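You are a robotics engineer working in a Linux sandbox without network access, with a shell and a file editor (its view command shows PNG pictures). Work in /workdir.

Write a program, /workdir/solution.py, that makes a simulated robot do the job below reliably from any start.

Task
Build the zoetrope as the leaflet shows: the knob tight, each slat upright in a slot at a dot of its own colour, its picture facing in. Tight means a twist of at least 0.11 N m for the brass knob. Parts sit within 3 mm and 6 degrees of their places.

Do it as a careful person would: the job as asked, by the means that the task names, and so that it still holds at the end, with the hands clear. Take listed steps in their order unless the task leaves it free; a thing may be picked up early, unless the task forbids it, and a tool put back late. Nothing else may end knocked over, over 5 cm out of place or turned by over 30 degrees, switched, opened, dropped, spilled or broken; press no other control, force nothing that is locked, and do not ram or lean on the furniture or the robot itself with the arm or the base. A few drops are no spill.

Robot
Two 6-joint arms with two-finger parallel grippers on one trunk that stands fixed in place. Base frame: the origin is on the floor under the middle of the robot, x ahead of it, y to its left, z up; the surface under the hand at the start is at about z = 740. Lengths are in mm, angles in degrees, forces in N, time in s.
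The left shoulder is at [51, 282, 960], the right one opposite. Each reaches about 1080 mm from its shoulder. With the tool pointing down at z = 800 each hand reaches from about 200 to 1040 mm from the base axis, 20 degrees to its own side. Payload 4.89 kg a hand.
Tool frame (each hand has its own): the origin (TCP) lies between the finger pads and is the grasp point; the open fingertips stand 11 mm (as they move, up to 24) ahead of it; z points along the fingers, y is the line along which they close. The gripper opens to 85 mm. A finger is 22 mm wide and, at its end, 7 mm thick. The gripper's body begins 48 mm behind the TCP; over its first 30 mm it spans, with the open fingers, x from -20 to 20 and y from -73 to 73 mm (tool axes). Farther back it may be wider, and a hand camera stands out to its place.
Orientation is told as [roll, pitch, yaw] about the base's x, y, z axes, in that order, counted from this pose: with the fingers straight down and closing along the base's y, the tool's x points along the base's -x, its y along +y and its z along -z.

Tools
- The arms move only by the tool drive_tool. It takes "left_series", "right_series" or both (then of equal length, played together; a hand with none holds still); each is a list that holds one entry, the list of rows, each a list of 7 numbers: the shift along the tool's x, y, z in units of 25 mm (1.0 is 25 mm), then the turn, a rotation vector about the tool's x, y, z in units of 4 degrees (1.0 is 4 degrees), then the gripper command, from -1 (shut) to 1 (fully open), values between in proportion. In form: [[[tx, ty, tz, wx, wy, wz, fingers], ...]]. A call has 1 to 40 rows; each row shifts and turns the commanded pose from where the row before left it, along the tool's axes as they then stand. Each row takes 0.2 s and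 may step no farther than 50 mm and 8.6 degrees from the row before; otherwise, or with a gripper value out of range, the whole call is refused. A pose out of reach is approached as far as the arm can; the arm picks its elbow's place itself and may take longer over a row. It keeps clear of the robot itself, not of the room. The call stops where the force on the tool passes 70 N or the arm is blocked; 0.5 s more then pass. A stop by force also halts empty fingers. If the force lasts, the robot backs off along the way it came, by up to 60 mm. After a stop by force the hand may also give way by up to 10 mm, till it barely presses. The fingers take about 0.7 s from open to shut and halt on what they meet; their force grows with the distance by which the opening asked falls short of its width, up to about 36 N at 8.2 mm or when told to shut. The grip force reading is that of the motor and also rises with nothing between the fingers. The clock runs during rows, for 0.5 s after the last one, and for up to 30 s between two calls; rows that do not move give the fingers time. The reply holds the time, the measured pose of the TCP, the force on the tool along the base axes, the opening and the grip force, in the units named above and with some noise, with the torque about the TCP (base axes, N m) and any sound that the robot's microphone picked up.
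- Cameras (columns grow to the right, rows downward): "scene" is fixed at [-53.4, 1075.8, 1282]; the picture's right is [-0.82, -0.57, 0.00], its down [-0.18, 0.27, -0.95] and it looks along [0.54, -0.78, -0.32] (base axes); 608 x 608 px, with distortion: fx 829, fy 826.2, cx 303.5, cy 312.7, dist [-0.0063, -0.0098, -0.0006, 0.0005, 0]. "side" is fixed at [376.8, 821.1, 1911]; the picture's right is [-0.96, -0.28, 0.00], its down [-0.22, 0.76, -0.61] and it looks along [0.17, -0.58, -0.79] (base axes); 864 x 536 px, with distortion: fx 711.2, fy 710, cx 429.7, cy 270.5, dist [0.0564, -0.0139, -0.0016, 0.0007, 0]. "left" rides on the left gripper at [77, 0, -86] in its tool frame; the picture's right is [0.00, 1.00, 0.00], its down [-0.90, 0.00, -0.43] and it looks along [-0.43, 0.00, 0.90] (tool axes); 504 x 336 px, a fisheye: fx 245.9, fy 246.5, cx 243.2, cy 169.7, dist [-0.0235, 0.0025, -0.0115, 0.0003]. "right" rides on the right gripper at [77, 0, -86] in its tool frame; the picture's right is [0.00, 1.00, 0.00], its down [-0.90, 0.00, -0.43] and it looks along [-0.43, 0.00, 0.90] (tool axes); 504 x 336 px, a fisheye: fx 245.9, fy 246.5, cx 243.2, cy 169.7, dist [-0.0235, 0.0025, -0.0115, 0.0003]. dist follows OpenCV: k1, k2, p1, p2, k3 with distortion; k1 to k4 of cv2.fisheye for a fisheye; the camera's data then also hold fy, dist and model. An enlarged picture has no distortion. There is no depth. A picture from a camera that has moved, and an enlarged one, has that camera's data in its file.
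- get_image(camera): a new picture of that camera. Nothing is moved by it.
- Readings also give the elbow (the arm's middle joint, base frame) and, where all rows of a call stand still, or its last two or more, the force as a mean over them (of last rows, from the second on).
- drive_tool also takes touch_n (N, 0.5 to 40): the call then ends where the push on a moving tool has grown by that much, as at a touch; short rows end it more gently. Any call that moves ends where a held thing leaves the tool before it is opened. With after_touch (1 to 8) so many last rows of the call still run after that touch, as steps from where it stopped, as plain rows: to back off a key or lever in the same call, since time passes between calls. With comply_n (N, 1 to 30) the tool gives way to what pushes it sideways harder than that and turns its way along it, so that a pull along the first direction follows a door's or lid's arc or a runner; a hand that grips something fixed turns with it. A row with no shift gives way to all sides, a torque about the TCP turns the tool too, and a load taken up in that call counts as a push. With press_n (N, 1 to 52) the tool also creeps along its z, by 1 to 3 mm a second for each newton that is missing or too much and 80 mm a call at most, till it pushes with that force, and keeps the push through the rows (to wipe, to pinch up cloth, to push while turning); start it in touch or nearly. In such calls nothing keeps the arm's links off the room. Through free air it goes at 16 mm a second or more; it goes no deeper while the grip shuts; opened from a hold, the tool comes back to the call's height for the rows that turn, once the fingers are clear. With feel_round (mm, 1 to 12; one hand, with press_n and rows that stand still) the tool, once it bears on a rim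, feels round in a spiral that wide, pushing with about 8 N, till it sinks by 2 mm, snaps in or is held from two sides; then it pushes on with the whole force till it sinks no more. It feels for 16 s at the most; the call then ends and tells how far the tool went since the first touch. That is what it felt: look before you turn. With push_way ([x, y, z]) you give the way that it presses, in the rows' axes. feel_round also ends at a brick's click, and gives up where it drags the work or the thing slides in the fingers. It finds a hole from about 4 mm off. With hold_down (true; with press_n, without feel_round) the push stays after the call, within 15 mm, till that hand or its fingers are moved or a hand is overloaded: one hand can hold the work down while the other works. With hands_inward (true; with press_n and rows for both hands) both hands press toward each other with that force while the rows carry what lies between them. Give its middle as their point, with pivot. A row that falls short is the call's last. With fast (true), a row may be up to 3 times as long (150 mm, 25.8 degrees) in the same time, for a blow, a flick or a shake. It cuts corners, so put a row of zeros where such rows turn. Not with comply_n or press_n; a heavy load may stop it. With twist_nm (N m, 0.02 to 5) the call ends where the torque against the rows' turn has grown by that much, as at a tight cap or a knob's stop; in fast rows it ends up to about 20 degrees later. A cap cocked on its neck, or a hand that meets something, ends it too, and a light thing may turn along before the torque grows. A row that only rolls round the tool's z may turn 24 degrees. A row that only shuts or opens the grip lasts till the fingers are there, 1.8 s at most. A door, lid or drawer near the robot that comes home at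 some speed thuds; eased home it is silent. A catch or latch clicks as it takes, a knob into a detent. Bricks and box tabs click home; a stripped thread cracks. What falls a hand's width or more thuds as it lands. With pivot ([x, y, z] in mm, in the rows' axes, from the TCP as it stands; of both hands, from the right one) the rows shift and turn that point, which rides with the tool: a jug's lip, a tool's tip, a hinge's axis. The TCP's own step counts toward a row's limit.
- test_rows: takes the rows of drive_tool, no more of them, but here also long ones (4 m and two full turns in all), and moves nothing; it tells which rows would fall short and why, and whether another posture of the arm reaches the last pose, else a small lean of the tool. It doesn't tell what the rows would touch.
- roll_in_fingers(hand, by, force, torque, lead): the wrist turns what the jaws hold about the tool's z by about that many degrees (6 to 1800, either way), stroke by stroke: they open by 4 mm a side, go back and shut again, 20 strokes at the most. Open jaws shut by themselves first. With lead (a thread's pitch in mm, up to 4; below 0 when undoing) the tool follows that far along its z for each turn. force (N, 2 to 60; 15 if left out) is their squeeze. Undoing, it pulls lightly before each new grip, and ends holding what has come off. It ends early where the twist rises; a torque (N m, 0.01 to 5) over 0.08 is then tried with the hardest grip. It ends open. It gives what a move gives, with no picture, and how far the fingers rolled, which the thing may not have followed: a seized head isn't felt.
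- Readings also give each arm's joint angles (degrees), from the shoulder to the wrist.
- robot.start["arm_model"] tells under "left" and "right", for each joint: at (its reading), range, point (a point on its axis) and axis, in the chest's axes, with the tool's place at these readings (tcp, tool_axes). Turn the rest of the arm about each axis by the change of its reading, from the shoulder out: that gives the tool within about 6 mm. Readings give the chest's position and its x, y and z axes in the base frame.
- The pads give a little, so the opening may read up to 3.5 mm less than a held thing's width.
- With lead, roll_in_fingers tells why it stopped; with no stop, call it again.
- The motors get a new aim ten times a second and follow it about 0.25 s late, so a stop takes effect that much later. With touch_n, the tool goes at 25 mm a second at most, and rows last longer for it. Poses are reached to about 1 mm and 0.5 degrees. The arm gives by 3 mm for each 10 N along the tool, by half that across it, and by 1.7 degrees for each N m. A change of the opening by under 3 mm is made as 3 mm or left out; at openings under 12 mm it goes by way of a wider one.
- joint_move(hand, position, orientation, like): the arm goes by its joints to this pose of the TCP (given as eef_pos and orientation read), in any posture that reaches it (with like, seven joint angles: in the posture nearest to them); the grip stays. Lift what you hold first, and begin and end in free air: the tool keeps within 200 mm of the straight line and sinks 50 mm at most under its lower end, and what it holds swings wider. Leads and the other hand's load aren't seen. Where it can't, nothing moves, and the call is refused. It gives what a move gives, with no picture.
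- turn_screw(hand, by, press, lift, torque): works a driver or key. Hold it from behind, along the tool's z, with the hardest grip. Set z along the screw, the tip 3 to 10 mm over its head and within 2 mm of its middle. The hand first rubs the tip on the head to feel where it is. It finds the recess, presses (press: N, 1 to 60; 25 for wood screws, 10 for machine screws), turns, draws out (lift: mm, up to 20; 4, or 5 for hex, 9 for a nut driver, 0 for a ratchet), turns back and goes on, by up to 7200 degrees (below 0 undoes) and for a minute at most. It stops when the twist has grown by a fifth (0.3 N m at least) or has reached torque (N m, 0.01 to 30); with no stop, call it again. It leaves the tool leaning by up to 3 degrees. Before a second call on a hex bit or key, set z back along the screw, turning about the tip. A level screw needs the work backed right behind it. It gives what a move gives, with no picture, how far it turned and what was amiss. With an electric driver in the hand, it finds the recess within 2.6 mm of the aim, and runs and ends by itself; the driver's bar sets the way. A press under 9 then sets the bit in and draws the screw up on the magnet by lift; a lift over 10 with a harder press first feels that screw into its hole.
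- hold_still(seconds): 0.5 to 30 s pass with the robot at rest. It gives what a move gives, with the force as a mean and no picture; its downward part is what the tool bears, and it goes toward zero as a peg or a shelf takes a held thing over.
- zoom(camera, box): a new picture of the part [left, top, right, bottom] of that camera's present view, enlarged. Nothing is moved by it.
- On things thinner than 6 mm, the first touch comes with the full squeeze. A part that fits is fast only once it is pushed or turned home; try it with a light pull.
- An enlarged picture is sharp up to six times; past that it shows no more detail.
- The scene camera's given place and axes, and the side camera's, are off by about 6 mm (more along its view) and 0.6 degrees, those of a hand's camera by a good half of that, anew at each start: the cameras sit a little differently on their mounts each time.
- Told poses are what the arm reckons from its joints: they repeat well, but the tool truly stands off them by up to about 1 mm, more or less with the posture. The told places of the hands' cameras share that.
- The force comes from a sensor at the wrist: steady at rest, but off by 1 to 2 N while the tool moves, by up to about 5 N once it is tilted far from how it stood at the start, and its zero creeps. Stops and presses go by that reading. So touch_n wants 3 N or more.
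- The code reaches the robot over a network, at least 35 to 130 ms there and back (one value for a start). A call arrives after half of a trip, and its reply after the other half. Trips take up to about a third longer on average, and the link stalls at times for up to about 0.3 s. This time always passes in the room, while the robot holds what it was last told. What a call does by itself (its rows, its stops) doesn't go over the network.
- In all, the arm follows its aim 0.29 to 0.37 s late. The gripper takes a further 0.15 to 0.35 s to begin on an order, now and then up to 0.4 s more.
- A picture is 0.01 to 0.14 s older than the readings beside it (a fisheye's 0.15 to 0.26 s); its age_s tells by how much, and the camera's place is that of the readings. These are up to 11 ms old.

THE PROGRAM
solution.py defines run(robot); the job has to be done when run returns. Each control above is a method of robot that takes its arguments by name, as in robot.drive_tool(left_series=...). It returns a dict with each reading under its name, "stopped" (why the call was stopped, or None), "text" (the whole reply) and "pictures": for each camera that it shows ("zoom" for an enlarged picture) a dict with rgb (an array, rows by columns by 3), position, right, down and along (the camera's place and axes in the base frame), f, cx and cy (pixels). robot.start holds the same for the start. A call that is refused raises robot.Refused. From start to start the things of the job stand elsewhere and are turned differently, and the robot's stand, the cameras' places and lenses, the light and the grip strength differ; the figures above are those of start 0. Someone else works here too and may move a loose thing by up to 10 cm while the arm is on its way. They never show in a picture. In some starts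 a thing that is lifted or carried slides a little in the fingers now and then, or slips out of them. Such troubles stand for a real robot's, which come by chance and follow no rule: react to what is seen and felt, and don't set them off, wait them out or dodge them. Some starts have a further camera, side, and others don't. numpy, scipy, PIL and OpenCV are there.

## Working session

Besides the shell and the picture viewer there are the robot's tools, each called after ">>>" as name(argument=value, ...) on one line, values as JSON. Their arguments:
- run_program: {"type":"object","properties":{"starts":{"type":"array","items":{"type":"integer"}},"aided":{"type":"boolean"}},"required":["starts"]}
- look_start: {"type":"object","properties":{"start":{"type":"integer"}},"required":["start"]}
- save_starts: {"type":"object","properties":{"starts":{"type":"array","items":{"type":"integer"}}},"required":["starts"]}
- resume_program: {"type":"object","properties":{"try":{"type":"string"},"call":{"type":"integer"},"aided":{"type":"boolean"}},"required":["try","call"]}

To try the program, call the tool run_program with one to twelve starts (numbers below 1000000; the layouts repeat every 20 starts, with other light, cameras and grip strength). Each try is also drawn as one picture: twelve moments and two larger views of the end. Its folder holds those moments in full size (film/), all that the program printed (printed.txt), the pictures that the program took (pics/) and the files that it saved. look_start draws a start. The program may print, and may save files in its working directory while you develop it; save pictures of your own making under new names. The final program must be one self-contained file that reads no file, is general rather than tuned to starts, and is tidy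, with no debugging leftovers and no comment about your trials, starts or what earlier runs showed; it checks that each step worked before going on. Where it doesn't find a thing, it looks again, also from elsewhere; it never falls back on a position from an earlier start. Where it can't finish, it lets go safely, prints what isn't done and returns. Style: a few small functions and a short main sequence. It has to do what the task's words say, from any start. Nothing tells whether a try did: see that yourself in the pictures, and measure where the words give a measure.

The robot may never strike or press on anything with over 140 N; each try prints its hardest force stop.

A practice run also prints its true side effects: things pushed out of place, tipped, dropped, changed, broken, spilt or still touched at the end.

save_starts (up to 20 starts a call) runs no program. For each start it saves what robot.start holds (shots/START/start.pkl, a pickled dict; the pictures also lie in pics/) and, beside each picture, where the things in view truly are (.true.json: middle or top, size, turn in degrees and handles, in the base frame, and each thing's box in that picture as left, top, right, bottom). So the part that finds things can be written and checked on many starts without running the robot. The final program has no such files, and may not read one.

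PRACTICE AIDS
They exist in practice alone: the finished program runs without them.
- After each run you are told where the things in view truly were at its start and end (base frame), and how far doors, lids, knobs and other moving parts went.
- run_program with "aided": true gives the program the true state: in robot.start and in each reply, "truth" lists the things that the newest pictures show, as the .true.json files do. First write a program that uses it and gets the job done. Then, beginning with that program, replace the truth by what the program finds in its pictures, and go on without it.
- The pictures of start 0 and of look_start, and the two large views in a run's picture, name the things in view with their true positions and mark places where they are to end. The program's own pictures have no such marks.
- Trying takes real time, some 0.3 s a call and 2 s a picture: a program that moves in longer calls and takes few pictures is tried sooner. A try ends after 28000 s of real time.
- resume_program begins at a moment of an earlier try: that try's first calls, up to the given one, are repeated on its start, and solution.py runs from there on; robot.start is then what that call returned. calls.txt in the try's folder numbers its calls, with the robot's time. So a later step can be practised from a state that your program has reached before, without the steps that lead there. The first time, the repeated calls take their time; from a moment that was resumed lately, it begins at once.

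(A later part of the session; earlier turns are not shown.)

```bash
cd /workdir; cat dev/src/30_edges.py dev/src/40_bench.py
```

```text
# ---------------------------------------------------------------- fitting a part's outlines to pictures

def outline(picture, pose, points, count):
    """Points (in the part's frame) spread along the outline of a convex patch, with its outward normals in pixels."""
    pixels = picture.pixels(pose(points))
    hull = cv2.convexHull(pixels.astype(np.float32), returnPoints=False)[:, 0]
    hull = np.append(hull, hull[0])
    sides = np.diff(pixels[hull], axis=0)
    run = np.append(0, np.cumsum(np.linalg.norm(sides, axis=1)))
    along = np.interp((np.arange(count) + 0.5) / count * run[-1], run, np.arange(len(hull)))
    side = np.minimum(along.astype(int), len(sides) - 1)
    share = (along - side)[:, None]
    return points[hull[side]] * (1 - share) + points[hull[side + 1]] * share, unit(sides[side] @ [[0, -1], [1, 0]])


def shows(picture, kind, pose):
    """A slat is not made out edge on, and its panel only from the front."""
    front = unit(picture.camera.place - kind.middle(pose)) @ pose.axes[:, 0]
    return "slat" not in kind.name or (front if kind is SLAT else abs(front)) > 0.15


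def match(picture, kind, pose, radius):
    """Shifts the part, level and by up to radius, to where its outlines agree best: (agreement up to 1, its middle)."""
    middle = kind.middle(pose)
    shrink = max(1, int(picture.scale(middle) * kind.grain + 0.3))
    half = int(np.ceil(radius * picture.scale(middle) / shrink))
    window = np.arange(-half, half + 1)
    count = max(40 // len(kind.patches), 8)
    score = 0.0
    for points, measure in kind.patches:
        local, normals = outline(picture, pose, points, count)
        field = picture.directions(measure, shrink)
        at = np.rint((picture.pixels(pose(local)) + 0.5) / shrink + 0.5).astype(int)
        rows = np.clip(at[:, 1, None, None] + window[:, None], 0, field.shape[0] - 1)
        columns = np.clip(at[:, 0, None, None] + window, 0, field.shape[1] - 1)
        score = score + (field[rows, columns] * (normals @ [1, -1j])[:, None, None].astype(np.complex64)).real.mean(0)
    row, column = np.unravel_index(np.argmax(score), score.shape)
    shifted = picture.on_level(picture.pixels(middle) + window[[column, row]] * shrink, middle[2])
    return score[row, column] / len(kind.patches), shifted


def matches(pictures, kind, guesses, radius):
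    """Each guess moved to where the pictures show it best, the best first: (agreement, pose)."""
    found = []
    for guess in guesses:
        if all(shows(picture, kind, guess) for picture in pictures):
            scores, middles = zip(*(match(picture, kind, guess, radius) for picture in pictures))
            rays = [unit(middle - picture.camera.place) for picture, middle in zip(pictures, middles)]
            across = [np.eye(3) - 0.999 * np.outer(ray, ray) for ray in rays]
            crossing = np.linalg.solve(sum(across), sum(map(np.matmul, across, middles)))
            found.append((np.mean(scores), kind.posed(crossing, guess.axes)))
    return sorted(found, key=lambda one: -one[0])


@dataclass
class Edges:
    """Where a picture shows the edges that belong to points of a part."""
    picture: Picture
    points: np.ndarray
    normals: np.ndarray
    pixels: np.ndarray
    clear: np.ndarray

    def misses(self, pose):
        return np.sum((self.picture.pixels(pose(self.points)) - self.pixels) * self.normals, axis=1)

    def quality(self, pose):
        """The share of the outline that has an edge where it should."""
        allowed = max(0.45 * self.picture.scale(pose.place), 1.2)
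        return float(np.mean(self.clear & (np.abs(self.misses(pose)) < allowed)))


def find_edges(picture, kind, pose, reach):
    """Looks across the outlines, up to reach (mm) either way, for the steepest fall of each patch's measure."""
    scale = picture.scale(kind.middle(pose))
    steps = np.arange(-1.0, 1.01, 0.05) * max(reach * scale, 2.0)
    found = []
    for points, measure in kind.patches:
        local, normals = outline(picture, pose, points, max(160 // len(kind.patches), 24))
        at = picture.pixels(pose(local))
        lines = at[:, None] + steps[:, None] * normals[:, None]
        slopes = map_coordinates(picture.falls(measure), [lines[..., 1], lines[..., 0]], order=1)
        fall = (slopes * (normals @ [1, -1j])[:, None]).real
        peak = np.maximum(fall - 0.7 * fall.max(1, keepdims=True), 0)
        peak *= np.abs(steps - steps[fall.argmax(1), None]) < 3
        offset = peak @ steps / (peak.sum(1) + 1e-9)
        clear = (fall.max(1) > 0.025) & (np.abs(offset) < 0.85 * steps[-1])
        found.append((local, normals, at + offset[:, None] * normals, clear))
    return Edges(picture, *map(np.concatenate, zip(*found)))


def solve(edges, guess, freedom, camera_free=False):
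    """The pose that lays the outlines on the edges, and the camera's error if that is left free.

    freedom tells how far the guess may be off: along and about the base's axes, laid through the outlines' middle.
    """
    spread = np.concatenate([freedom, camera_free * np.array([3, 3, 3, 0.35, 0.35, 0.35]), [0.5]])
    free = np.flatnonzero(spread)
    frame = upright(guess(edges[0].points.mean(0)))
    in_frame = frame.inverse() @ guess

    def apply(values):
        change = np.zeros(13)
        change[free] = values * spread[free]
        if camera_free:
            for seen in edges:
                seen.picture.correct(change[6:12])
        return frame.nudged(change[:6]) @ in_frame, change[6:12], change[12]

    def misses(values):
        moved, _, swell = apply(values)
        gaps = np.concatenate([(seen.misses(moved) + swell)[seen.clear] for seen in edges])
        return np.concatenate([0.6 * gaps / (1 + gaps ** 2 / 1.5) ** (0.2 if camera_free else 0.4), values])

    return apply(least_squares(misses, np.zeros(len(free)), max_nfev=40).x)[:2]


def fit(pictures, kind, guess, freedom):
    """Refines a pose that is within about 2 mm: (its quality in the worst picture, pose)."""
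    pose = guess
    for reach in (2.5 * kind.grain + 0.3, 1.3 * kind.grain + 0.2, 0.8):
        edges = [find_edges(picture, kind, pose, reach) for picture in pictures]
        pose = solve(edges, guess, freedom)[0]
    note_fit(pictures, kind, pose, edges)  #dbg
    return min(seen.quality(pose) for seen in edges), pose


def spot(pictures, kind, guesses, radius):
    """Finds a part near the best of these guesses: (quality, pose). An unusual lean has to fit clearly better."""
    best = [pose for _, pose in matches(pictures, kind, guesses, radius)[:3]]
    usual, leaning = (max((fit(pictures, kind, pose, [3, 3, 6, leans, leans, 8]) for pose in best),
                          key=lambda one: one[0], default=(0.0, guesses[0])) for leans in (kind.leans, 12))
    return leaning if leaning[0] > usual[0] + 0.12 else usual


def covered(picture, place, solids):
    """Whether the picture shows one of these solids at this place."""
    hulls = (cv2.convexHull(picture.pixels(points).astype(np.float32)) for points in solids)
    return any(cv2.pointPolygonTest(hull, tuple(picture.pixels(place)), False) > 0 for hull in hulls)


def search(pictures, kind, places, solids, colour=""):
    """Likely parts of this kind round these places and off the solids, the best first."""
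    found, parts = [], []
    cell = block(range(-32, 33, 2), range(-32, 33, 2), [0])
    for picture in pictures:
        mat = np.median(picture.rgb, axis=(0, 1))
        for middle in places[picture.holds(places)]:
            if not colour or share_of(colour, picture.colours(middle + cell), mat) > 0.06:
                found += [(*best, picture) for best in matches([picture], kind, kind.postures(middle), 29)[:1]]
        picture.fields.clear()
    for agreement, pose, picture in sorted(found, key=lambda one: -one[0]):
        middle = kind.middle(pose)
        if agreement > 0.5 and all(apart(middle, other.middle) > max(kind.radius, 22) for other in parts):
            seen = colour_of(picture, kind, pose)
            if seen in (SLAT_COLOURS if kind is SLAT else [colour]) and not covered(picture, middle, solids):
                parts.append(Part(kind, pose, seen))
    return parts
# ---------------------------------------------------------------- finding things

# A view is told by where the thing lies in the tool's frame, and by the tool's yaw and pitch.
OVERHEAD, ASLANT, HIGH_OVERHEAD, HIGH_ASLANT = np.array([[77.0, 0, 165], [-45, 0, 165], [77, 0, 240], [-70, 0, 270]])
FAR_VIEWS = [(HIGH_ASLANT, 0), (HIGH_OVERHEAD, 50), (HIGH_ASLANT, -120)]
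FAR_SLAT_VIEWS = [(HIGH_ASLANT, 0), (HIGH_ASLANT, 50), (HIGH_ASLANT, -50)]
NEAR_VIEWS = [(ASLANT, 45), (ASLANT, -45), (OVERHEAD, 0), (ASLANT, -125), (ASLANT, 125)]
NEAR_SLAT_VIEWS = [(ASLANT, 30), (ASLANT, -30), (ASLANT, 0, -10)]
CALIBRATION_VIEWS = [((77, 0, 160), 0, 0), ((77, 0, 160), 80, 0), ((77, 0, 160), 160, 0), ((77, 0, 160), -80, 0),
                     ((77, 0, 290), -40, 0), ((77, 0, 160), 0, -30), ((0, 0, 190), 120, 25), ((30, 70, 160), 0, 0),
                     ((0, 0, 170), -70, -25)]
KIT = {BASE: 1, DISC: 1, SLAT: 12, BEARING: 2, WASHER: 1, KNOB: 1, COLLAR: 1}


class Bench:
    """The two hands and what they have seen."""

    def __init__(self, robot):
        self.left, self.right = Hand(robot, "left"), Hand(robot, "right")
        self.mat = MAT_GUESS
        self.loose = dict(KIT)    # how many parts of each kind are still to be fitted
        self.parts = []           # where they were seen
        self.strays = []          # places where a missing part may have come to lie
        self.fixtures = []        # points of the base and of empty pegs and holders
        self.missed = []          # grasps that have failed
        self.spindle = None       # its tip
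        self.slots = None
        self.filled = set()
        self.surveys = 0

    def other(self, hand):
        return self.right if hand is self.left else self.left

    def use(self, hand):
        """Gives this hand the room."""
        self.other(hand).park()
        return hand

    def nearer(self, place):
        return self.left if place[1] > 0 else self.right

    def on_axis(self, height):
        """The place in the spindle at this height over the mat."""
        return at_height(self.spindle, self.mat + height)

    def photograph(self):
        """Pictures of the whole table, each time from other places."""
        shift, pictures = [(0, 0), (-45, 55), (25, -60)][self.surveys % 3], []
        self.surveys += 1
        for hand, columns in ((self.left, (330, 80)), (self.right, (-420, -170))):
            hand.park()
            self.use(hand).grip(85)
            for y, xs in zip(columns, ((450, 620, 790), (790, 620, 450))):
                for x in xs:
                    hand.travel(hand.drawn_in(Pose(np.array([x + shift[0], y + shift[1], 1080.0]), tool())))
                    pictures.append(hand.zoom([125, 25, 361, 215]))
        return pictures

    def places(self, *heights):
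        """A grid at these heights over the mat: over the whole table until the base is found, then round that."""
        if self.spindle is None:
            return block(range(280, 1050, 56), range(-720, 620, 56), self.mat + np.array(heights))
        return self.on_axis(0) + block(range(-224, 200, 56), range(-476, 477, 56), heights)

    def survey(self, pictures):
        """Looks for all the loose parts, as they stand in the kit; one that is hidden now is not forgotten."""
        solids = self.fixtures[:1]
        if not self.loose[DISC]:
            solids.append(turned_shape((DISC_RADIUS, -55), (SLOT_RING + 3, 28), at=self.spindle))
        for kind, count in self.loose.items():
            found = search(pictures, kind, self.places(kind.stands + kind.height / 2), solids) if count else []
            for part in found[:count]:
                self.note(part)
            solids += [part.body for part in found[:count] if kind is not SLAT]
        dbg("survey", *[f"\n     {p} {np.round(p.pose.place)} {p.pose.tilt:.0f}" for p in self.parts])  #dbg

    def seek_stray(self, pictures, kind, colour):
        """Looks for a part that may have fallen, on to the mat or on to something; one at the drum is dealt with first."""
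        kind = FALLEN_SLATS.get(colour, kind)
        solids = [turned_shape((15, -80), (15, 10), at=self.spindle)]
        solids += [self.slots[index](CORNERS) for index in self.filled if SLOT_COLOURS[index] == colour]
        self.strays = search(pictures, kind, self.places(10, 58), solids, colour)[:5]
        dbg("strays", *[f"\n     {p} {np.round(p.middle)} {p.pose.tilt:.0f}" for p in self.strays])  #dbg
        if colour and self.strays and apart(self.strays[0].middle, self.spindle) < DISC_RADIUS + SLAT.height / 2:
            self.parts.append(self.strays.pop(0))

    def look_round(self, kind, colour):
        pictures = self.photograph()
        self.survey(pictures)
        if self.spindle is not None:
            self.seek_stray(pictures, kind, colour)

    def known(self, kind, colour=""):
        """The likeliest place of such a part. If none is left, looks the table over again."""
        def candidates():
            parts = sorted(self.parts, key=lambda part: not part.fallen) + self.strays
            return [part for part in parts if (part.colour == colour if colour else part.kind is kind)]

        if not candidates():
            self.look_round(kind, colour)
        if not candidates():
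            raise Trouble(f"no {Part(kind, None, colour)} is in sight")
        return candidates()[0]

    def note(self, part):
        """Remembers a part, in place of whatever was thought to be there."""
        self.parts = [other for other in self.parts if np.linalg.norm(other.middle - part.middle) > 14] + [part]

    def forget(self, part):
        self.parts, self.strays = ([other for other in parts if other is not part] for parts in (self.parts, self.strays))

    def obstacles(self, part):
        """Points that the gripper has to keep clear of when it takes this part."""
        solids = self.fixtures + [other.body for other in self.parts if other is not part or part.fallen]
        if not self.loose[DISC]:
            solids.append(self.on_axis(STACK[2][1] - DISC.height) + DISC.body)
        if not self.loose[KNOB]:
            solids.append(self.on_axis(STACK[-1][1]) + KNOB.body)
        return np.concatenate(solids + [self.slots[index](SLAT.body) for index in self.filled])


def view_of(hand, part, margin, offset, yaw=0.0, pitch=0.0):
    """A picture of a part; a standing slat is looked at from the front."""
    front = bearing_of(-part.pose.axes[:, 0]) if part.kind is SLAT else 0.0
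    place = at_height(part.middle, max(part.middle[2], MAT_GUESS))
    return hand.view(place, part.kind.radius + margin, offset, front + yaw, pitch)


def confirm(hand, part):
    """Checks from a safe height that the part is what and where it was thought to be."""
    radius = 45 if part.fallen else 22
    for view in FAR_SLAT_VIEWS if part.kind is SLAT else FAR_VIEWS:
        picture = view_of(hand, part, radius + 10, *view)
        quality, pose = spot([picture], part.kind, part.kind.postures(part.middle), radius)
        dbg("confirm", part, part.kind.middle(pose), quality, colour_of(picture, part.kind, pose))  #dbg
        if quality > 0.6 and colour_of(picture, part.kind, pose) == part.colour:
            part.pose = pose
            return True
    return False


def measure(hand, part):
    """Makes the part's pose exact from two views that agree."""
    pictures = []
    for view in NEAR_SLAT_VIEWS if part.kind is SLAT else NEAR_VIEWS:
        picture = view_of(hand, part, 22, *view)
        for earlier in pictures:
            quality, pose = spot([earlier, picture], part.kind, [part.pose] + part.kind.postures(part.middle), 20)
            dbg("measure", part, part.kind.middle(pose), "tilt", pose.tilt, quality)  #dbg
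            if quality > 0.6 and pose(part.kind.body)[:, 2].min() > MAT_GUESS - 14:
                part.pose = pose
                return True
        pictures.append(picture)
    return False


def calibrate(hand, part):
    """Works out the part's pose and how the camera sits on the hand, both from the same pictures."""
    kind, edges = part.kind, []
    for offset, yaw, pitch in CALIBRATION_VIEWS:
        picture = view_of(hand, part, 16, offset, yaw, pitch)
        quality, pose = spot([picture], kind, [part.pose], 14)
        if quality > 0.6:
            edges.append(find_edges(picture, kind, pose, 0.8))
    if len(edges) < len(CALIBRATION_VIEWS) - 2:
        return False
    for _ in range(2):
        pose, camera_error = solve(edges, part.pose, [10, 10, 10, kind.leans, kind.leans, 5], camera_free=True)
        edges = [find_edges(seen.picture, kind, pose, 0.8) for seen in edges]
    dbg("calibrate", part, pose.place, "tilt", pose.tilt, np.array([seen.quality(pose) for seen in edges]), camera_error)  #dbg
    if min(seen.quality(pose) for seen in edges) < 0.55:
        return False
    part.pose, hand.camera_error = pose, camera_error
    return True


def examine(bench, hand, part, closely=measure):
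    """Finds the part's exact pose; a part that is not there stays forgotten."""
    bench.forget(part)
    seated = [SLAT.middle(bench.slots[index]) for index in bench.filled]
    if not (confirm(hand, part) and closely(hand, part)) or any(np.linalg.norm(part.middle - one) < 8 for one in seated):
        raise Trouble(f"the {part} is not where it was seen")
    if part.kind is SLAT and abs(part.pose.place[2] - bench.mat) < 3 and part.pose.tilt < 7:
        part.pose = part.pose.at(bench.mat)
    bench.note(part)


def find_base(bench):
    base = bench.known(BASE)
    bench.forget(base)
    bench.loose[BASE] = 0
    bench.fixtures = [base.body]
    bench.spindle = base.pose([0, 0, SPINDLE_TOP])


def calibrate_on(bench, hand, kind):
    """Calibrates this hand's camera; a bearing on its peg tells the height of the mat as well."""
    part = bench.known(kind)
    examine(bench, bench.use(hand), part, calibrate)
    if kind is BEARING:
        bench.mat = part.pose.place[2] - BEARING.stands
        bench.spindle = bench.on_axis(SPINDLE_TOP)


def find_spindle(bench, hand):
    """The tip of the spindle as this hand's camera sees it from straight above."""
    for yaw in (0, 60, -60):
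        picture = hand.view(bench.spindle, 18, OVERHEAD - 50 * Z, yaw)
        guess = matches([picture], SPINDLE, [upright(bench.spindle)], 9)[0][1]
        quality, pose = fit([picture], SPINDLE, guess, [3, 3, 0, 0, 0, 0])
        dbg("spindle", hand.side, pose.place, quality)  #dbg
        if quality > 0.7:
            bench.spindle = pose.place
            return
    raise Trouble("the tip of the spindle is not in sight")


def look_at_disc(bench, hand):
    """Finds the slots of the disc on the spindle, in the same order each time, and checks the filled ones."""
    middle = bench.on_axis(STACK[2][1] - DISC.height / 2)
    picture = hand.view(middle + 25 * Z, 118, (55, 0, 190))
    guess = matches([picture], DISC, DISC.postures(middle), 6)[0][1]
    quality, disc = fit([picture], DISC, guess, [3, 3, 0.3, 0, 0, 3])
    dbg("disc", hand.side, disc.place, bearing_of(disc.axes[:, 0]), quality)  #dbg
    if quality < 0.5:
        raise Trouble("the disc's dots are not in sight")
    slots, last = slots_of(picture, disc.at(guess.place[2])), bench.slots
    if last and apart(slots[0].place, last[0].place) > apart(slots[6].place, last[0].place):
        slots = slots[6:] + slots[:6]
    bench.slots, bench.filled = slots, {index for index in bench.filled if slot_is_filled(picture, slots, index)}
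    bench.loose[SLAT] = len(slots) - len(bench.filled)
    dbg("filled", sorted(bench.filled))  #dbg
```

```bash
cd /workdir; cat dev/src/50_handle.py dev/src/60_build.py
```

```text
# ---------------------------------------------------------------- taking and carrying

NUDGES = sorted(((2.2 * x, 2.2 * y, 0) for x in range(-2, 3) for y in range(-2, 3) if abs(x * y) < 4), key=np.linalg.norm)
CLEAR_PLACE, CLEAR_YAW = 172 * spokes(155), 65.0
SPARE_PLACES = block([-48], [-315, -245, -175, 175, 245, 315], [0])


def grasps(part):
    """Ways to take a part: (tool pose, the part's pose in the tool, its width between the fingers)."""
    kind, pose = part.kind, part.pose
    if part.fallen:
        return [(grasp, grasp.inverse() @ pose, width) for grasp, width in pinches(part)]
    if pose.tilt < 45:
        holds = [Pose((kind.tips + fingertips(kind.width)) * Z, tool(yaw))
                 for yaw in ((90, -90) if kind is SLAT else range(0, 360, 15))]
        return [(pose @ hold, hold.inverse(), kind.width) for hold in holds]
    found = []
    for yaw in bearing_of(pose.axes[:, 2]) + np.array([0, 180]):
        aslant = tool(yaw, 45)
        grasp = Pose(part.middle - aslant[:, 2] * (fingertips(kind.width) - 1.5), aslant)
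        found.append((grasp, grasp.inverse() @ kind.posed(part.middle, *facing([yaw], 90)), kind.width))
    return found


def pinches(part):
    """Tool poses that take a fallen slat across or by its ends, each with the width between the fingers."""
    *across, ends = part.pose.axes.T
    ways = [(axis, block([-1.5, 1.5], [-17, 17], [along]))
            for axis in across if abs(axis[2]) < 0.72 for along in range(6, 73, 11)]
    if abs(ends[2]) < 0.4:
        ways.append((ends, CORNERS))
    for (closing, section), yaw, lean in itertools.product(ways, (90, -90), (0, 20, -20)):
        points, axes = part.pose(section), tool(bearing_of(closing) + yaw, lean)
        tips = at_height(points.mean(0), max(points[:, 2].min() - 4, points[:, 2].max() - 16))
        width = np.ptp(points @ axes[:, 1])
        yield Pose(tips - axes[:, 2] * fingertips(width), axes), width


def hand_over(pose):
    """The pose from which the hand goes down slowly: its fingertips are still above the slats."""
    return pose.at(max(pose.place[2] + 55, MAT_GUESS + 160))


def best_grasp(bench, hand, part, suits):
    """The roomiest and most upright way to take the part that suits what follows; one that failed before comes last."""
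    points, options = bench.obstacles(part), []
    for grasp, held, width in grasps(part):
        room = min(gripper_clearance(grasp.raised(by), min(width + FINGER_ROOM, 85), points) for by in (0, 25, 50))
        failures = sum(apart(grasp.place, other.place) < 14 and abs(grasp.axes[:, 1] @ other.axes[:, 1]) > 0.85
                       for other in bench.missed)
        awkward = (abs(hand.wrist(grasp)) / 60 + 30 * abs(grasp.axes[2, 1]) + 10 * abs(grasp.axes[2, 0])
                   + width / 20 + abs(part.kind.middle(held)[0]) / 12 + 7 * failures)
        if room > -1 and hand.reaches(hand_over(grasp)) and suits(held):
            options.append((min(room, 8) - awkward, grasp, held, width))
    if not options:
        raise Hindered(f"the {hand.side} hand has no way to take the {part}")
    dbg("take", part, "merit %.1f" % max(o[0] for o in options), "of", len(options))  #dbg
    return max(options, key=lambda option: option[0])[1:]


def grab(bench, hand, part, suits):
    """Goes down on to the part by feel, shuts the fingers and checks that it is between them."""
    grasp, held, width = best_grasp(bench, hand, part, suits)
    kind, opening = part.kind, min(width + FINGER_ROOM, 85)
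    dbg("grasp", grasp.place, "yaw", yaw_of(grasp.axes), "lean", 180 - grasp.tilt, "width", float(width))  #dbg
    hand.travel(hand_over(grasp))
    hand.grip(opening)
    touched = hand.descend(grasp)
    if hand.pose.place[2] < grasp.place[2] + (10 if part.fallen else 5):
        if touched:
            hand.back_off(fingertips(width) - fingertips(opening) + 0.2)
        hand.grip(0)
        if kind.width - 2 < hand.gap < width + 2:
            held = hand.pose.inverse() @ grasp @ held
            hand.held = Part(kind, kind.posed(kind.middle(held) * [1, 0, 1], held.axes), part.colour)
            hand.taken_at = hand.pose
            bench.forget(part)
            note_held(hand, "gripped")  #dbg
            return
        hand.grip(opening)
    hand.back_off(30)
    bench.missed.append(grasp)
    raise Hindered(f"the fingers missed the {part}")


def take(bench, hand, part, suits):
    """Lifts a part out of its holder or off its peg; a fallen slat is first drawn out from under the disc."""
    grab(bench, hand, part, suits)
    if len(part.kind.seat) and abs(part.pose.place[2] - bench.mat - part.kind.stands) < 3:
        bench.fixtures.append(part.pose(part.kind.seat))
    under = DISC_RADIUS + 6 - min(apart(point, bench.spindle) for point in part.body)
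    if part.fallen and under > 0 and part.middle[2] < bench.mat + 45:
        outward = spokes(bearing_of(part.middle - bench.spindle))
        hand.move(Pose(hand.aim.place + under * outward + 6 * Z, hand.aim.axes), step=5)
    hand.rise(18, step=5)
    hand.move(hand.above(hand.aim, TRAVEL_Z))
    note_held(hand, "lifted")  #dbg


def lower_into(hand, entrance, depth, enough):
    """Lowers the held part by feel into or on to its seat; where it lands on the rim, it tries beside that place.

    At the tool pose `entrance` the part's foot is level with the rim; it has gone in once it is `enough` lower.
    If it has slid in the fingers, the highest landing tells where the rim is.
    """
    def now():
        return entrance.place[2] - hand.pose.place[2]

    def sink(nudge):
        goal = Pose(entrance.place + turn(yaw_of(entrance.axes) * Z) @ nudge - depth * Z, entrance.axes)
        if sunk or hand.stopped:
            hand.back_off(now() - min([*sunk.values(), now()]) + 15)
            hand.move(goal.at(hand.aim.place[2]))
        for _ in range(2):
            touched = hand.feel(Pose(at_height(hand.aim.place, goal.place[2]), goal.axes), 1.2, comply_n=2)
            if not touched or now() > max(enough, depth - 10):
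                break
        dbg("sunk", hand.held, nudge, now(), "of", depth, "moved", hand.pose.place[:2] - goal.place[:2])  #dbg
        sunk[nudge] = now()
        return sunk[nudge] > enough + min(0, *sunk.values())

    sunk = {}
    hand.feel(entrance.raised(9), 5)
    for nudge in NUDGES:
        if sink(nudge):
            return
        deepest = max(sunk, key=sunk.get)
        if sunk[deepest] > enough + min(0, *sunk.values()) and sink(deepest):
            return
    hand.back_off(25)
    raise Trouble(f"the {hand.held} did not go into its place")


def put_back(bench, hand):
    """Lowers what the hand holds, by feel, to where it was taken from."""
    try:
        bench.use(hand).travel(hand.above(hand.taken_at, TRAVEL_Z))
        if not hand.feel(hand.taken_at.raised(12), 5):
            hand.feel(hand.taken_at.raised(-5), 1.2, comply_n=2)
    except Trouble as trouble:
        print("While putting a part back:", trouble)
    if hand.held:
        bench.note(Part(hand.held.kind, hand.taken_at @ hand.held.pose, hand.held.colour))
        hand.let_go()
    hand.back_off(30)


def set_down(hand, goal, drop):
    """Lowers the held part until it touches, and lets go of it this much higher."""
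    hand.travel(hand_over(goal))
    hand.descend(goal)
    hand.back_off(drop)
    hand.let_go()
    hand.rise(50, step=8)


def make_room(bench, part):
    """Takes a slat that stands close to this part out of the drum again, and stands it on the mat."""
    index = min(bench.filled, key=lambda index: apart(bench.slots[index].place, part.middle), default=None)
    if index is None or apart(bench.slots[index].place, part.middle) > 86:
        return
    slat = Part(SLAT, bench.slots[index], SLOT_COLOURS[index])
    hand = bench.use(bench.nearer(slat.middle))
    free = [place for place in bench.on_axis(0) + SPARE_PLACES
            if all(apart(place, other.middle) > 55 for other in bench.parts)]
    if not free:
        return
    stand = upright(min(free, key=lambda place: apart(place, hand.shoulder)))
    bench.filled.remove(index)
    try:
        take(bench, hand, slat, lambda held: hand.reaches(hand_over(stand @ held.inverse())))
    except Trouble:
        bench.filled.add(index)
        raise
    set_down(hand, (stand @ hand.held.pose.inverse()).raised(-8), 1)
    bench.note(Part(SLAT, stand, slat.colour))


def lay_out(bench, part):
    """Moves a fallen slat to the clear place in front of the base; the hand leans so that it comes to lie flat."""
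    hand = bench.use(bench.nearer(part.middle))
    examine(bench, hand, part)
    take(bench, hand, part, lambda held: True)
    normal, _, length = (POINTING_DOWN @ hand.held.pose.axes).T
    flatten = turn_of(swing(normal * np.copysign(1, normal[2]), Z))
    yaw = wrap(CLEAR_YAW - bearing_of(turn(flatten) @ length) + 15, 180) - 15
    axes = turn(yaw * Z) @ turn(unit(flatten) * min(np.linalg.norm(flatten), 15)) @ POINTING_DOWN
    place = bench.on_axis(0) + CLEAR_PLACE
    set_down(hand, Pose(place - axes @ hand.held.middle, axes), 2)
    part.pose = part.kind.posed(place, *facing([CLEAR_YAW], 90))
    bench.note(part)


def pass_upright(bench, part, suits):
    """The left hand takes a laid-out slat by its edges, near its foot, and holds it upright for the right one."""
    giver, taker = bench.use(bench.left), bench.right
    examine(bench, giver, part)
    picture = view_of(giver, part, 12, OVERHEAD)
    _, pose = spot([picture], part.kind, [part.pose], 3)
    part.pose = part.kind.posed(part.middle, right_way_round(picture, part.kind, pose))
    if abs(part.pose.axes[2, 0]) < 0.97:
        raise Trouble(f"the {part} does not lie flat")
    take(bench, giver, part, lambda held: held.axes[0, 2] < -0.98 and held.place[0] < 20)
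    giver.travel(Pose(bench.on_axis(250) - 130 * X, tool(-45, -90)))
    grab(bench, taker, Part(SLAT, giver.pose @ giver.held.pose, part.colour), suits)
    taker.taken_at = upright(part.middle) @ taker.held.pose.inverse()
    giver.let_go()
    giver.move(giver.aim.nudged([0, 0, -70, 0, 0, 0]), step=10)
    giver.move(Pose(giver.aim.place + [150, 170, 80], tool()))
    giver.park()
# ---------------------------------------------------------------- the steps

TIGHT, TWIST_ASKED = 0.11, 0.17


def on_spindle(bench, hand, held):
    """A tool pose within reach that has the held part upright with its foot at the spindle's tip, or None."""
    poses = [upright(bench.spindle, yaw) @ held.inverse() for yaw in range(0, 360, 15)]
    return min((pose for pose in poses if hand.reaches(pose.raised(60))), key=lambda pose: abs(hand.wrist(pose)),
               default=None)


def bring_to_spindle(bench, kind, depth, enough):
    """Fetches a part and lowers it on to the spindle; the hand still holds it, unless it has slipped out."""
    part = bench.known(kind)
    hand = bench.use(bench.nearer(part.pose.place))
    find_spindle(bench, hand)
    examine(bench, hand, part)
    try:
        take(bench, hand, part, lambda held: on_spindle(bench, hand, held))
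        entrance = on_spindle(bench, hand, hand.held.pose)
        hand.travel(entrance.raised(20))
        lower_into(hand, entrance, depth if part.pose.tilt < 45 else 16, enough)
    except Slipped as trouble:
        print("Checking whether it fell on to the spindle:", trouble)
    return hand


def feel_top(bench, hand, gap, top):
    """Feels with the fingertips beside the spindle how far the stack stands over this height."""
    wanted = Pose(bench.on_axis(top + fingertips(gap)), tool(hand.heading(bench.spindle)))
    hand.rise(30, step=8)
    hand.travel(wanted.at(bench.spindle[2] + 50))
    hand.grip(gap)
    touched = hand.feel(wanted.raised(-7), 3)
    dbg("felt top", hand.pose.place[2] - wanted.place[2], touched)  #dbg
    return hand.pose.place[2] - wanted.place[2] if touched else -np.inf


def thread(bench, kind, top):
    """Puts a ring on the spindle; gives the hand that now rests on it and how far it still has to go down."""
    depth = min(SPINDLE_TOP - (top - kind.height) + 3, 44 + fingertips(kind.width) + kind.tips)
    hand = bring_to_spindle(bench, kind, depth, 6)
    if hand.held:
        hand.let_go()
    off = feel_top(bench, hand, 34 if kind is DISC else 13, top)
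    if off < -3:
        hand.back_off(20)
        raise Trouble(f"the {kind.name} is not on the spindle")
    bench.loose[kind] -= 1
    return hand, off


def press_home(hand, kind, off):
    """Bearings are push fits; the other rings are pressed only if they hang."""
    seated = hand.pose.place[2] - off
    for _ in range(4):
        if kind is BEARING or off > 1.5:
            hand.drive(hand.rest(12), press_n=50 if kind is BEARING else 30)
            off = hand.pose.place[2] - seated
            dbg("pressed", kind.name, off, hand.force)  #dbg
        if off < 1.5:
            break
    hand.back_off(18)
    if abs(off) > 2.5:
        raise Trouble(f"the {kind.name} is not seated: its top is {off:.0f} mm off")


def set_knob(bench):
    hand = bring_to_spindle(bench, KNOB, 9, 2)
    if not hand.held and feel_top(bench, hand, 0, SPINDLE_TOP + 5) < 0:
        hand.back_off(20)
        raise Trouble("the knob is not on the spindle")
    if not hand.held:
        hand.back_off(10)
        hand.grip(KNOB.width + FINGER_ROOM)
        hand.feel(hand.aim.at(bench.spindle[2] - 3 + KNOB.tips + fingertips(KNOB.width)), 3)
    hand.held = None
    bench.loose[KNOB] = 0
    return hand


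def screw_down(bench, hand):
    """Rolls the knob down its thread until the twist rises."""
    grasp = Pose(at_height(hand.pose.place, bench.spindle[2] - 3 + KNOB.tips + fingertips(KNOB.width)),
                 tool(hand.heading(bench.spindle)))
    lowest, rolled = bench.mat + STACK[-1][1] + KNOB.tips + fingertips(KNOB.width), 0.0
    for _ in range(7):
        reply = hand.call("roll_in_fingers", hand=hand.side, by=600, force=25, torque=TWIST_ASKED, lead=THREAD_PITCH)
        hand.read(reply)
        rolled += reply["fingers rolled"]
        dbg("rolled", rolled, hand.pose.place[2] - lowest, hand.stopped)  #dbg
        risen = "twist" in hand.stopped
        hand.aim, hand.fingers = hand.pose, (KNOB.width + FINGER_ROOM) / 42.5 - 1
        hand.move(grasp.at(max(grasp.place[2] - rolled / 360 * THREAD_PITCH, lowest)))
        if risen and rolled > 1200:
            return


def twist(hand):
    """Turns the knob on a little with the hardest grip; gives the greatest twist that it took."""
    unloaded, twists = hand.torque[2], []
    hand.grip(0)
    while len(twists) < 8 and max(twists, default=0) < TWIST_ASKED + 0.02:
        hand.move(Pose(hand.aim.place, turn(-1.5 * Z) @ hand.aim.axes))
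        twists.append(hand.torque[2] - unloaded)
    dbg("twists", unloaded, np.array(twists))  #dbg
    hand.grip(KNOB.width + FINGER_ROOM)
    return max(twists)


def tighten(bench, hand):
    """Gives what is amiss with the knob, if anything."""
    screw_down(bench, hand)
    tight = any(twist(hand) > TIGHT + 0.04 for _ in range(4))
    off = feel_top(bench, hand, 0, STACK[-1][1] + KNOB.height - 2)
    hand.back_off(20)
    return [] if tight and abs(off) < 2.5 else ["the knob is not screwed down tight"]


def turn_disc(bench, hand, by):
    """Takes the disc by its hub and turns it on its bearings."""
    grasp = Pose(bench.on_axis(STACK[2][1] - 13 + fingertips(DISC.width)), tool(hand.heading(bench.spindle) - by / 2))
    hand.grip(DISC.width + FINGER_ROOM)
    hand.travel(grasp.raised(70))
    if not hand.feel(grasp, 4):
        hand.grip(DISC.width - 3)
        hand.move(Pose(grasp.place, turn(by * Z) @ grasp.axes))
        hand.grip(DISC.width + FINGER_ROOM)
        bench.slots = [spun(bench, slot, by) for slot in bench.slots]
    hand.back_off(70)


def spun(bench, slot, by):
    return upright(bench.spindle, by) @ upright(bench.spindle).inverse() @ slot


def at_mouth(slot, held):
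    return (slot @ held.inverse()).raised(SLOT_MOUTH - SLOT_FLOOR)


def fetch_slat(bench, index, part):
    """Gives the hand that now holds the slat for this slot; turns the disc first if the slot is out of its reach."""
    def suits(held, by=0):
        return hand.reaches(at_mouth(spun(bench, bench.slots[index], by), held).at(TRAVEL_Z - 15))

    if part.fallen:
        lay_out(bench, part)
    hand = bench.use(bench.right if part.fallen else bench.nearer(part.middle))
    look_at_disc(bench, hand)
    holds = [held for _, held, _ in grasps(Part(SLAT, upright(part.middle)))]
    by = min((by for by in range(-165, 166, 15) if (all if part.fallen else any)(suits(held, by) for held in holds)), key=abs)
    if by:
        turn_disc(bench, hand, by + 15 * np.sign(by))
        look_at_disc(bench, hand)
    if part.fallen:
        pass_upright(bench, part, suits)
    else:
        examine(bench, hand, part)
        take(bench, hand, part, suits)
    return hand


def insert_slat(bench, index):
    """Stands a slat of this slot's colour in it. One that gets away is looked for at once, first of all in the slot."""
    if index in bench.filled:
        return
    part = bench.known(SLAT, SLOT_COLOURS[index])
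    try:
        hand = fetch_slat(bench, index, part)
        entrance = at_mouth(bench.slots[index], hand.held.pose)
        hand.travel(hand.above(entrance, TRAVEL_Z))
        lower_into(hand, entrance, 22, 5.5)
        hand.let_go()
        bench.filled.add(index)
        hand.rise(50, step=8)
        note_placed(hand, part, bench.slots[index])  #dbg
        look_at_disc(bench, hand)
        if index not in bench.filled:
            raise Slipped(f"the {part} did not stay in its slot")
    except Slipped:
        bench.look_round(SLAT, part.colour)
        bench.parts.insert(0, Part(SLAT, bench.slots[index], part.colour))
        raise
    except Hindered:
        make_room(bench, part)
        raise


def insist(bench, step, *arguments):
    """Tries a step several times; after a failure the hands put back what they hold."""
    for tries_left in reversed(range(10)):
        try:
            return step(bench, *arguments)
        except Trouble as trouble:
            dbg("TROUBLE", step.__name__, trouble)  #dbg
            for hand in (bench.left, bench.right):
                if hand.held:
                    put_back(bench, hand)
            if not tries_left:
                raise


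def fill_slots(bench):
    """Gives the slats that are still missing; one that cannot be had now is tried again after the others."""
    for index in list(range(12)) * 3:
        try:
            insist(bench, insert_slat, index)
        except Trouble as trouble:
            print("Leaving a slot for later:", trouble)
    return [f"one {colour} slat is not in its slot" for index, colour in enumerate(SLOT_COLOURS) if index not in bench.filled]


def build(bench):
    """Gives what is amiss."""
    insist(bench, find_base)
    insist(bench, calibrate_on, bench.left, BEARING)
    insist(bench, calibrate_on, bench.right, DISC)
    for kind, top in STACK:
        hand, off = insist(bench, thread, kind, top)
        press_home(hand, kind, off)
    return tighten(bench, insist(bench, set_knob)) + fill_slots(bench)


def run(robot):
    bench = Bench(robot)
    try:
        amiss = build(bench)
    except Trouble as trouble:
        amiss = [f"{trouble}, so the later steps were left out"]
    finally:  #dbg
        dump(truth=robot.start.get("truth"))  #dbg
    print("Not done: " + "; ".join(amiss) if amiss else "The zoetrope is built.")
    for hand in (bench.left, bench.right):
        try:
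            hand.park()
        except Trouble as trouble:
            print("While clearing the hands:", trouble)
```

```bash
cd /workdir/runs/023_start64; ls; grep -v '   \. \|   pic' debug.txt | cut -c1-170 | awk 'NR>=30' | grep -v '^     ' | head -150
```

```text
calls.txt
debug.txt
film
film.png
log.pkl
pics
printed.txt
solution.py
242.4 survey 
242.4 strays 
276.3 spindle right [ 590.66 -109.87  853.21] 1.0
280.6 confirm collar [378.88 -47.98 764.65] 0.92 
289.7 measure collar [381.64 -48.05 757.99] tilt 0.0 0.97
289.7 take collar merit 7.0 of 22
289.7 grasp [381.64 -48.05 778.99] yaw 30.48 lean 0.0 width 20.0
306.4 HELD gripped brass collar off [ 1.04  0.15 -0.01] tilt 0 gap 19.6
325.9 felt top -7.11 False
327.6 TROUBLE thread the collar is not on the spindle
331.2 spindle right [ 590.49 -109.9   853.21] 1.0
335.5 confirm collar [385.41 -73.84 752.05] 0.41 
339.4 confirm collar [382.3  -76.6  758.68] 0.97 
348.2 measure collar [382.11 -76.19 759.69] tilt 84.8 0.79
348.2 take collar merit -1.0 of 2
348.2 grasp [382.56 -60.29 775.6 ] yaw 88.4 lean 45.0 width 20.0
367.0 HELD gripped brass collar off [0.09 0.63 1.06] tilt 90 gap 19.9
371.1 HELD lifted brass collar off [-0.42  0.13  1.97] tilt 90 gap 19.9
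385.0 sunk collar (0.0, 0.0, 0) 13.32 of 16 moved [-0.88 -0.29]
401.6 felt top -0.41 True
413.2 spindle left [ 590.52 -109.88  853.21] 1.0
417.4 confirm bearing [475.33 162.36 759.54] 1.0 
426.4 measure bearing [474.91 162.25 760.99] tilt 0.0 1.0
426.4 take bearing merit 6.5 of 22
426.4 grasp [474.91 162.25 778.39] yaw -16.19 lean 0.0 width 30.0
443.2 HELD gripped ball bearing off [-0.15 -0.21 -0.01] tilt 0 gap 29.0
447.0 HELD lifted ball bearing off [-0.05 -0.55  0.49] tilt 0 gap 29.0
457.7 sunk bearing (0.0, 0.0, 0) 13.31 of 63.0 moved [-0.4   0.19]
469.5 felt top 46.29 True
472.6 pressed bearing -0.51 [-8.6  6.5 43.5]
484.2 spindle right [ 591.05 -110.19  853.21] 1.0
488.1 confirm disc [ 665.37 -398.28  772.96] 1.0 
496.6 measure disc [ 665.39 -398.23  772.85] tilt 0.03 0.91
496.6 take disc merit 5.7 of 22
496.6 grasp [ 665.4  -398.23  790.62] yaw -14.8 lean 0.03 width 43.5
512.2 HELD gripped black drum disc off [ 0.18 -0.38  0.85] tilt 0 gap 42.3
516.1 HELD lifted black drum disc off [0.79 0.48 1.45] tilt 0 gap 42.3
532.8 sunk disc (0.0, 0.0, 0) 55.16 of 59.0 moved [-0.27 -0.42]
546.3 felt top -0.34 True
557.7 spindle left [ 590.16 -110.27  853.21] 1.0
561.8 confirm bearing [475.31 100.38 759.35] 1.0 
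570.8 measure bearing [475.12 100.28 760.74] tilt 0.0 1.0
570.8 take bearing merit 6.4 of 22
570.8 grasp [475.12 100.28 778.14] yaw -15.7 lean 0.0 width 30.0
587.1 HELD gripped ball bearing off [ 0.04 -0.13 -0.26] tilt 0 gap 28.7
590.9 HELD lifted ball bearing off [-0.49 -0.19  0.64] tilt 0 gap 28.7
601.6 sunk bearing (0.0, 0.0, 0) 13.37 of 33.0 moved [ 0.26 -0.11]
613.5 felt top 16.39 True
616.6 pressed bearing -0.51 [-10.9   9.3  49.6]
622.1 spindle left [ 590.67 -110.35  853.21] 1.0
626.6 confirm washer [473.28 222.56 764.18] 0.98 
635.6 measure washer [474.88 222.26 761.07] tilt 0.0 0.98
635.6 take washer merit 6.7 of 22
635.6 grasp [474.88 222.26 779.33] yaw -13.47 lean 0.0 width 24.0
650.8 HELD gripped thick nylon washer off [-0.18 -0.29  0.07] tilt 0 gap 23.1
654.7 HELD lifted thick nylon washer off [0.03 0.17 1.07] tilt 0 gap 23.1
665.1 sunk washer (0.0, 0.0, 0) 19.24 of 24.0 moved [-0.08 -0.11]
678.0 felt top -0.41 True
683.5 spindle left [ 590.55 -110.46  853.21] 1.0
687.4 confirm knob [538.49  66.48 760.49] 0.99 
696.4 measure knob [539.09  66.63 759.13] tilt 0.0 0.93
696.4 take knob merit 6.5 of 22
696.4 grasp [539.09  66.63 774.34] yaw -28.9 lean 0.0 width 29.0
728.6 felt top -5.01 False
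730.3 TROUBLE set_knob the knob is not on the spindle
773.3 survey 
773.3 strays 
787.7 spindle left [ 590.86 -110.24  853.21] 1.0
791.4 confirm knob [543.69  10.29 763.83] 0.99 
800.4 measure knob [544.83   9.97 760.38] tilt 0.0 0.98
800.4 take knob merit 1.6 of 9
800.4 grasp [544.83   9.97 775.59] yaw -45.76 lean 0.0 width 29.0
828.1 sunk knob (0.0, 0.0, 0) -1.53 of 9 moved [0.83 0.89]
836.3 sunk knob (-2.2, 0.0, 0) -1.33 of 9 moved [ 0.63 -0.01]
844.3 sunk knob (0.0, -2.2, 0) -1.23 of 9 moved [ 0.33 -0.1 ]
852.2 sunk knob (0.0, 2.2, 0) -1.13 of 9 moved [-0.08 -0.11]
860.1 sunk knob (2.2, 0.0, 0) -1.03 of 9 moved [ 0.22 -0.2 ]
868.0 sunk knob (-2.2, -2.2, 0) -1.13 of 9 moved [0.23 0.1 ]
876.0 sunk knob (-2.2, 2.2, 0) -1.03 of 9 moved [ 0.13 -0.01]
883.9 sunk knob (2.2, -2.2, 0) -1.13 of 9 moved [ 0.12 -0.3 ]
891.8 sunk knob (2.2, 2.2, 0) -1.03 of 9 moved [ 0.22 -0.51]
899.7 sunk knob (-4.4, 0.0, 0) -1.13 of 9 moved [0.33 0.09]
907.7 sunk knob (0.0, -4.4, 0) -1.23 of 9 moved [ 0.63 -0.1 ]
915.8 sunk knob (0.0, 4.4, 0) -1.13 of 9 moved [ 0.32 -0.41]
924.1 sunk knob (4.4, 0.0, 0) -1.03 of 9 moved [-0.28 -0.  ]
932.1 sunk knob (-4.4, -2.2, 0) -0.93 of 9 moved [ 0.04 -0.3 ]
940.0 sunk knob (-4.4, 2.2, 0) -1.13 of 9 moved [ 0.13 -0.51]
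947.9 sunk knob (-2.2, -4.4, 0) -1.03 of 9 moved [ 0.03 -0.5 ]
955.9 sunk knob (-2.2, 4.4, 0) -0.93 of 9 moved [ 0.53 -0.02]
964.0 sunk knob (2.2, -4.4, 0) -0.93 of 9 moved [ 0.92 -0.1 ]
972.0 sunk knob (2.2, 4.4, 0) -0.93 of 9 moved [-0.08 -0.41]
980.0 sunk knob (4.4, -2.2, 0) -1.03 of 9 moved [ 0.32 -0.1 ]
988.0 sunk knob (4.4, 2.2, 0) -1.03 of 9 moved [-0.18 -0.31]
989.9 TROUBLE set_knob the knob did not go into its place
1012.0 spindle left [ 590.72 -110.44  853.21] 1.0
1015.7 confirm knob [545.85  12.07 763.59] 0.98 
1024.7 measure knob [547.23  11.8  760.93] tilt 0.0 0.98
1024.7 take knob merit -0.0 of 4
1024.7 grasp [547.23  11.8  776.14] yaw -45.86 lean 0.0 width 29.0
1051.0 sunk knob (0.0, 0.0, 0) -2.57 of 9 moved [-0.13 -0.29]
1058.8 sunk knob (-2.2, 0.0, 0) -2.57 of 9 moved [ 0.28 -0.19]
1066.7 sunk knob (0.0, -2.2, 0) -2.57 of 9 moved [ 0.28 -0.48]
1074.7 sunk knob (0.0, 2.2, 0) -2.57 of 9 moved [ 0.17 -0.69]
1082.6 sunk knob (2.2, 0.0, 0) -2.57 of 9 moved [0.07 0.21]
1090.5 sunk knob (-2.2, -2.2, 0) -2.37 of 9 moved [-0.02 -0.18]
1098.4 sunk knob (-2.2, 2.2, 0) -2.67 of 9 moved [-0.22  0.01]
1106.2 sunk knob (2.2, -2.2, 0) -2.57 of 9 moved [0.07 0.12]
1114.0 sunk knob (2.2, 2.2, 0) -2.47 of 9 moved [-0.13 -0.39]
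1121.9 sunk knob (-4.4, 0.0, 0) -2.67 of 9 moved [0.08 0.21]
1129.8 sunk knob (0.0, -4.4, 0) -2.47 of 9 moved [-0.02  0.22]
1137.7 sunk knob (0.0, 4.4, 0) -2.27 of 9 moved [ 0.07 -0.4 ]
1145.5 sunk knob (4.4, 0.0, 0) -2.57 of 9 moved [ 0.17 -0.18]
1153.4 sunk knob (-4.4, -2.2, 0) -2.67 of 9 moved [-0.21  0.11]
1161.3 sunk knob (-4.4, 2.2, 0) -2.57 of 9 moved [-0.02 -0.29]
1169.2 sunk knob (-2.2, -4.4, 0) -2.67 of 9 moved [ 0.68 -0.08]
1177.1 sunk knob (-2.2, 4.4, 0) -2.57 of 9 moved [-0.12 -0.4 ]
1185.0 sunk knob (2.2, -4.4, 0) -2.47 of 9 moved [0.07 0.32]
1192.9 sunk knob (2.2, 4.4, 0) -2.47 of 9 moved [-0.13 -0.29]
1200.8 sunk knob (4.4, -2.2, 0) -2.47 of 9 moved [ 0.17 -0.38]
1208.6 sunk knob (4.4, 2.2, 0) -2.57 of 9 moved [ 0.06 -0.59]
1210.5 TROUBLE set_knob the knob did not go into its place
1233.1 spindle left [ 590.87 -110.45  853.21] 1.0
1237.0 confirm knob [546.52  12.51 763.65] 0.98 
1245.9 measure knob [547.99  12.54 760.87] tilt 0.0 0.98
1245.9 take knob merit 0.6 of 4
1245.9 grasp [547.99  12.54 776.08] yaw -45.39 lean 0.0 width 29.0
1275.4 felt top -4.91 True
1277.1 TROUBLE set_knob the knob is not on the spindle
1280.7 spindle left [ 590.9  -110.55  853.21] 1.0
1284.4 confirm knob [548.79  13.52 763.56] 1.0 
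1293.4 measure knob [549.8   13.07 760.76] tilt 0.0 0.89
1293.4 take knob merit -0.1 of 4
1293.4 grasp [549.8   13.07 775.97] yaw -105.5 lean 0.0 width 29.0
1323.3 sunk knob (0.0, 0.0, 0) -1.91 of 9 moved [0.68 0.65]
1331.3 sunk knob (-2.2, 0.0, 0) -1.81 of 9 moved [-0.01  0.26]
1339.2 sunk knob (0.0, -2.2, 0) -1.91 of 9 moved [ 0.37 -0.24]
1347.1 sunk knob (0.0, 2.2, 0) -2.01 of 9 moved [ 0.39 -0.16]
1355.1 sunk knob (2.2, 0.0, 0) -1.81 of 9 moved [ 0.47 -0.16]
1363.4 sunk knob (-2.2, -2.2, 0) -1.81 of 9 moved [0.48 0.17]
1371.3 sunk knob (-2.2, 2.2, 0) -1.91 of 9 moved [0.1  0.35]
1379.3 sunk knob (2.2, -2.2, 0) -1.91 of 9 moved [0.26 0.05]
1387.3 sunk knob (2.2, 2.2, 0) -1.91 of 9 moved [ 0.18 -0.17]
1395.2 sunk knob (-4.4, 0.0, 0) -2.11 of 9 moved [-0.1  -0.13]
1403.1 sunk knob (0.0, -4.4, 0) -1.91 of 9 moved [0.06 0.28]
1411.0 sunk knob (0.0, 4.4, 0) -2.11 of 9 moved [-0.2  -0.17]
1418.8 sunk knob (4.4, 0.0, 0) -1.81 of 9 moved [ 0.16 -0.37]
1426.7 sunk knob (-4.4, -2.2, 0) -1.91 of 9 moved [-0.21  0.08]
1434.6 sunk knob (-4.4, 2.2, 0) -1.91 of 9 moved [-0.49 -0.24]
1442.7 sunk knob (-2.2, -4.4, 0) -2.01 of 9 moved [-0.13 -0.31]
1450.6 sunk knob (-2.2, 4.4, 0) -2.01 of 9 moved [-0.29 -0.06]
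```

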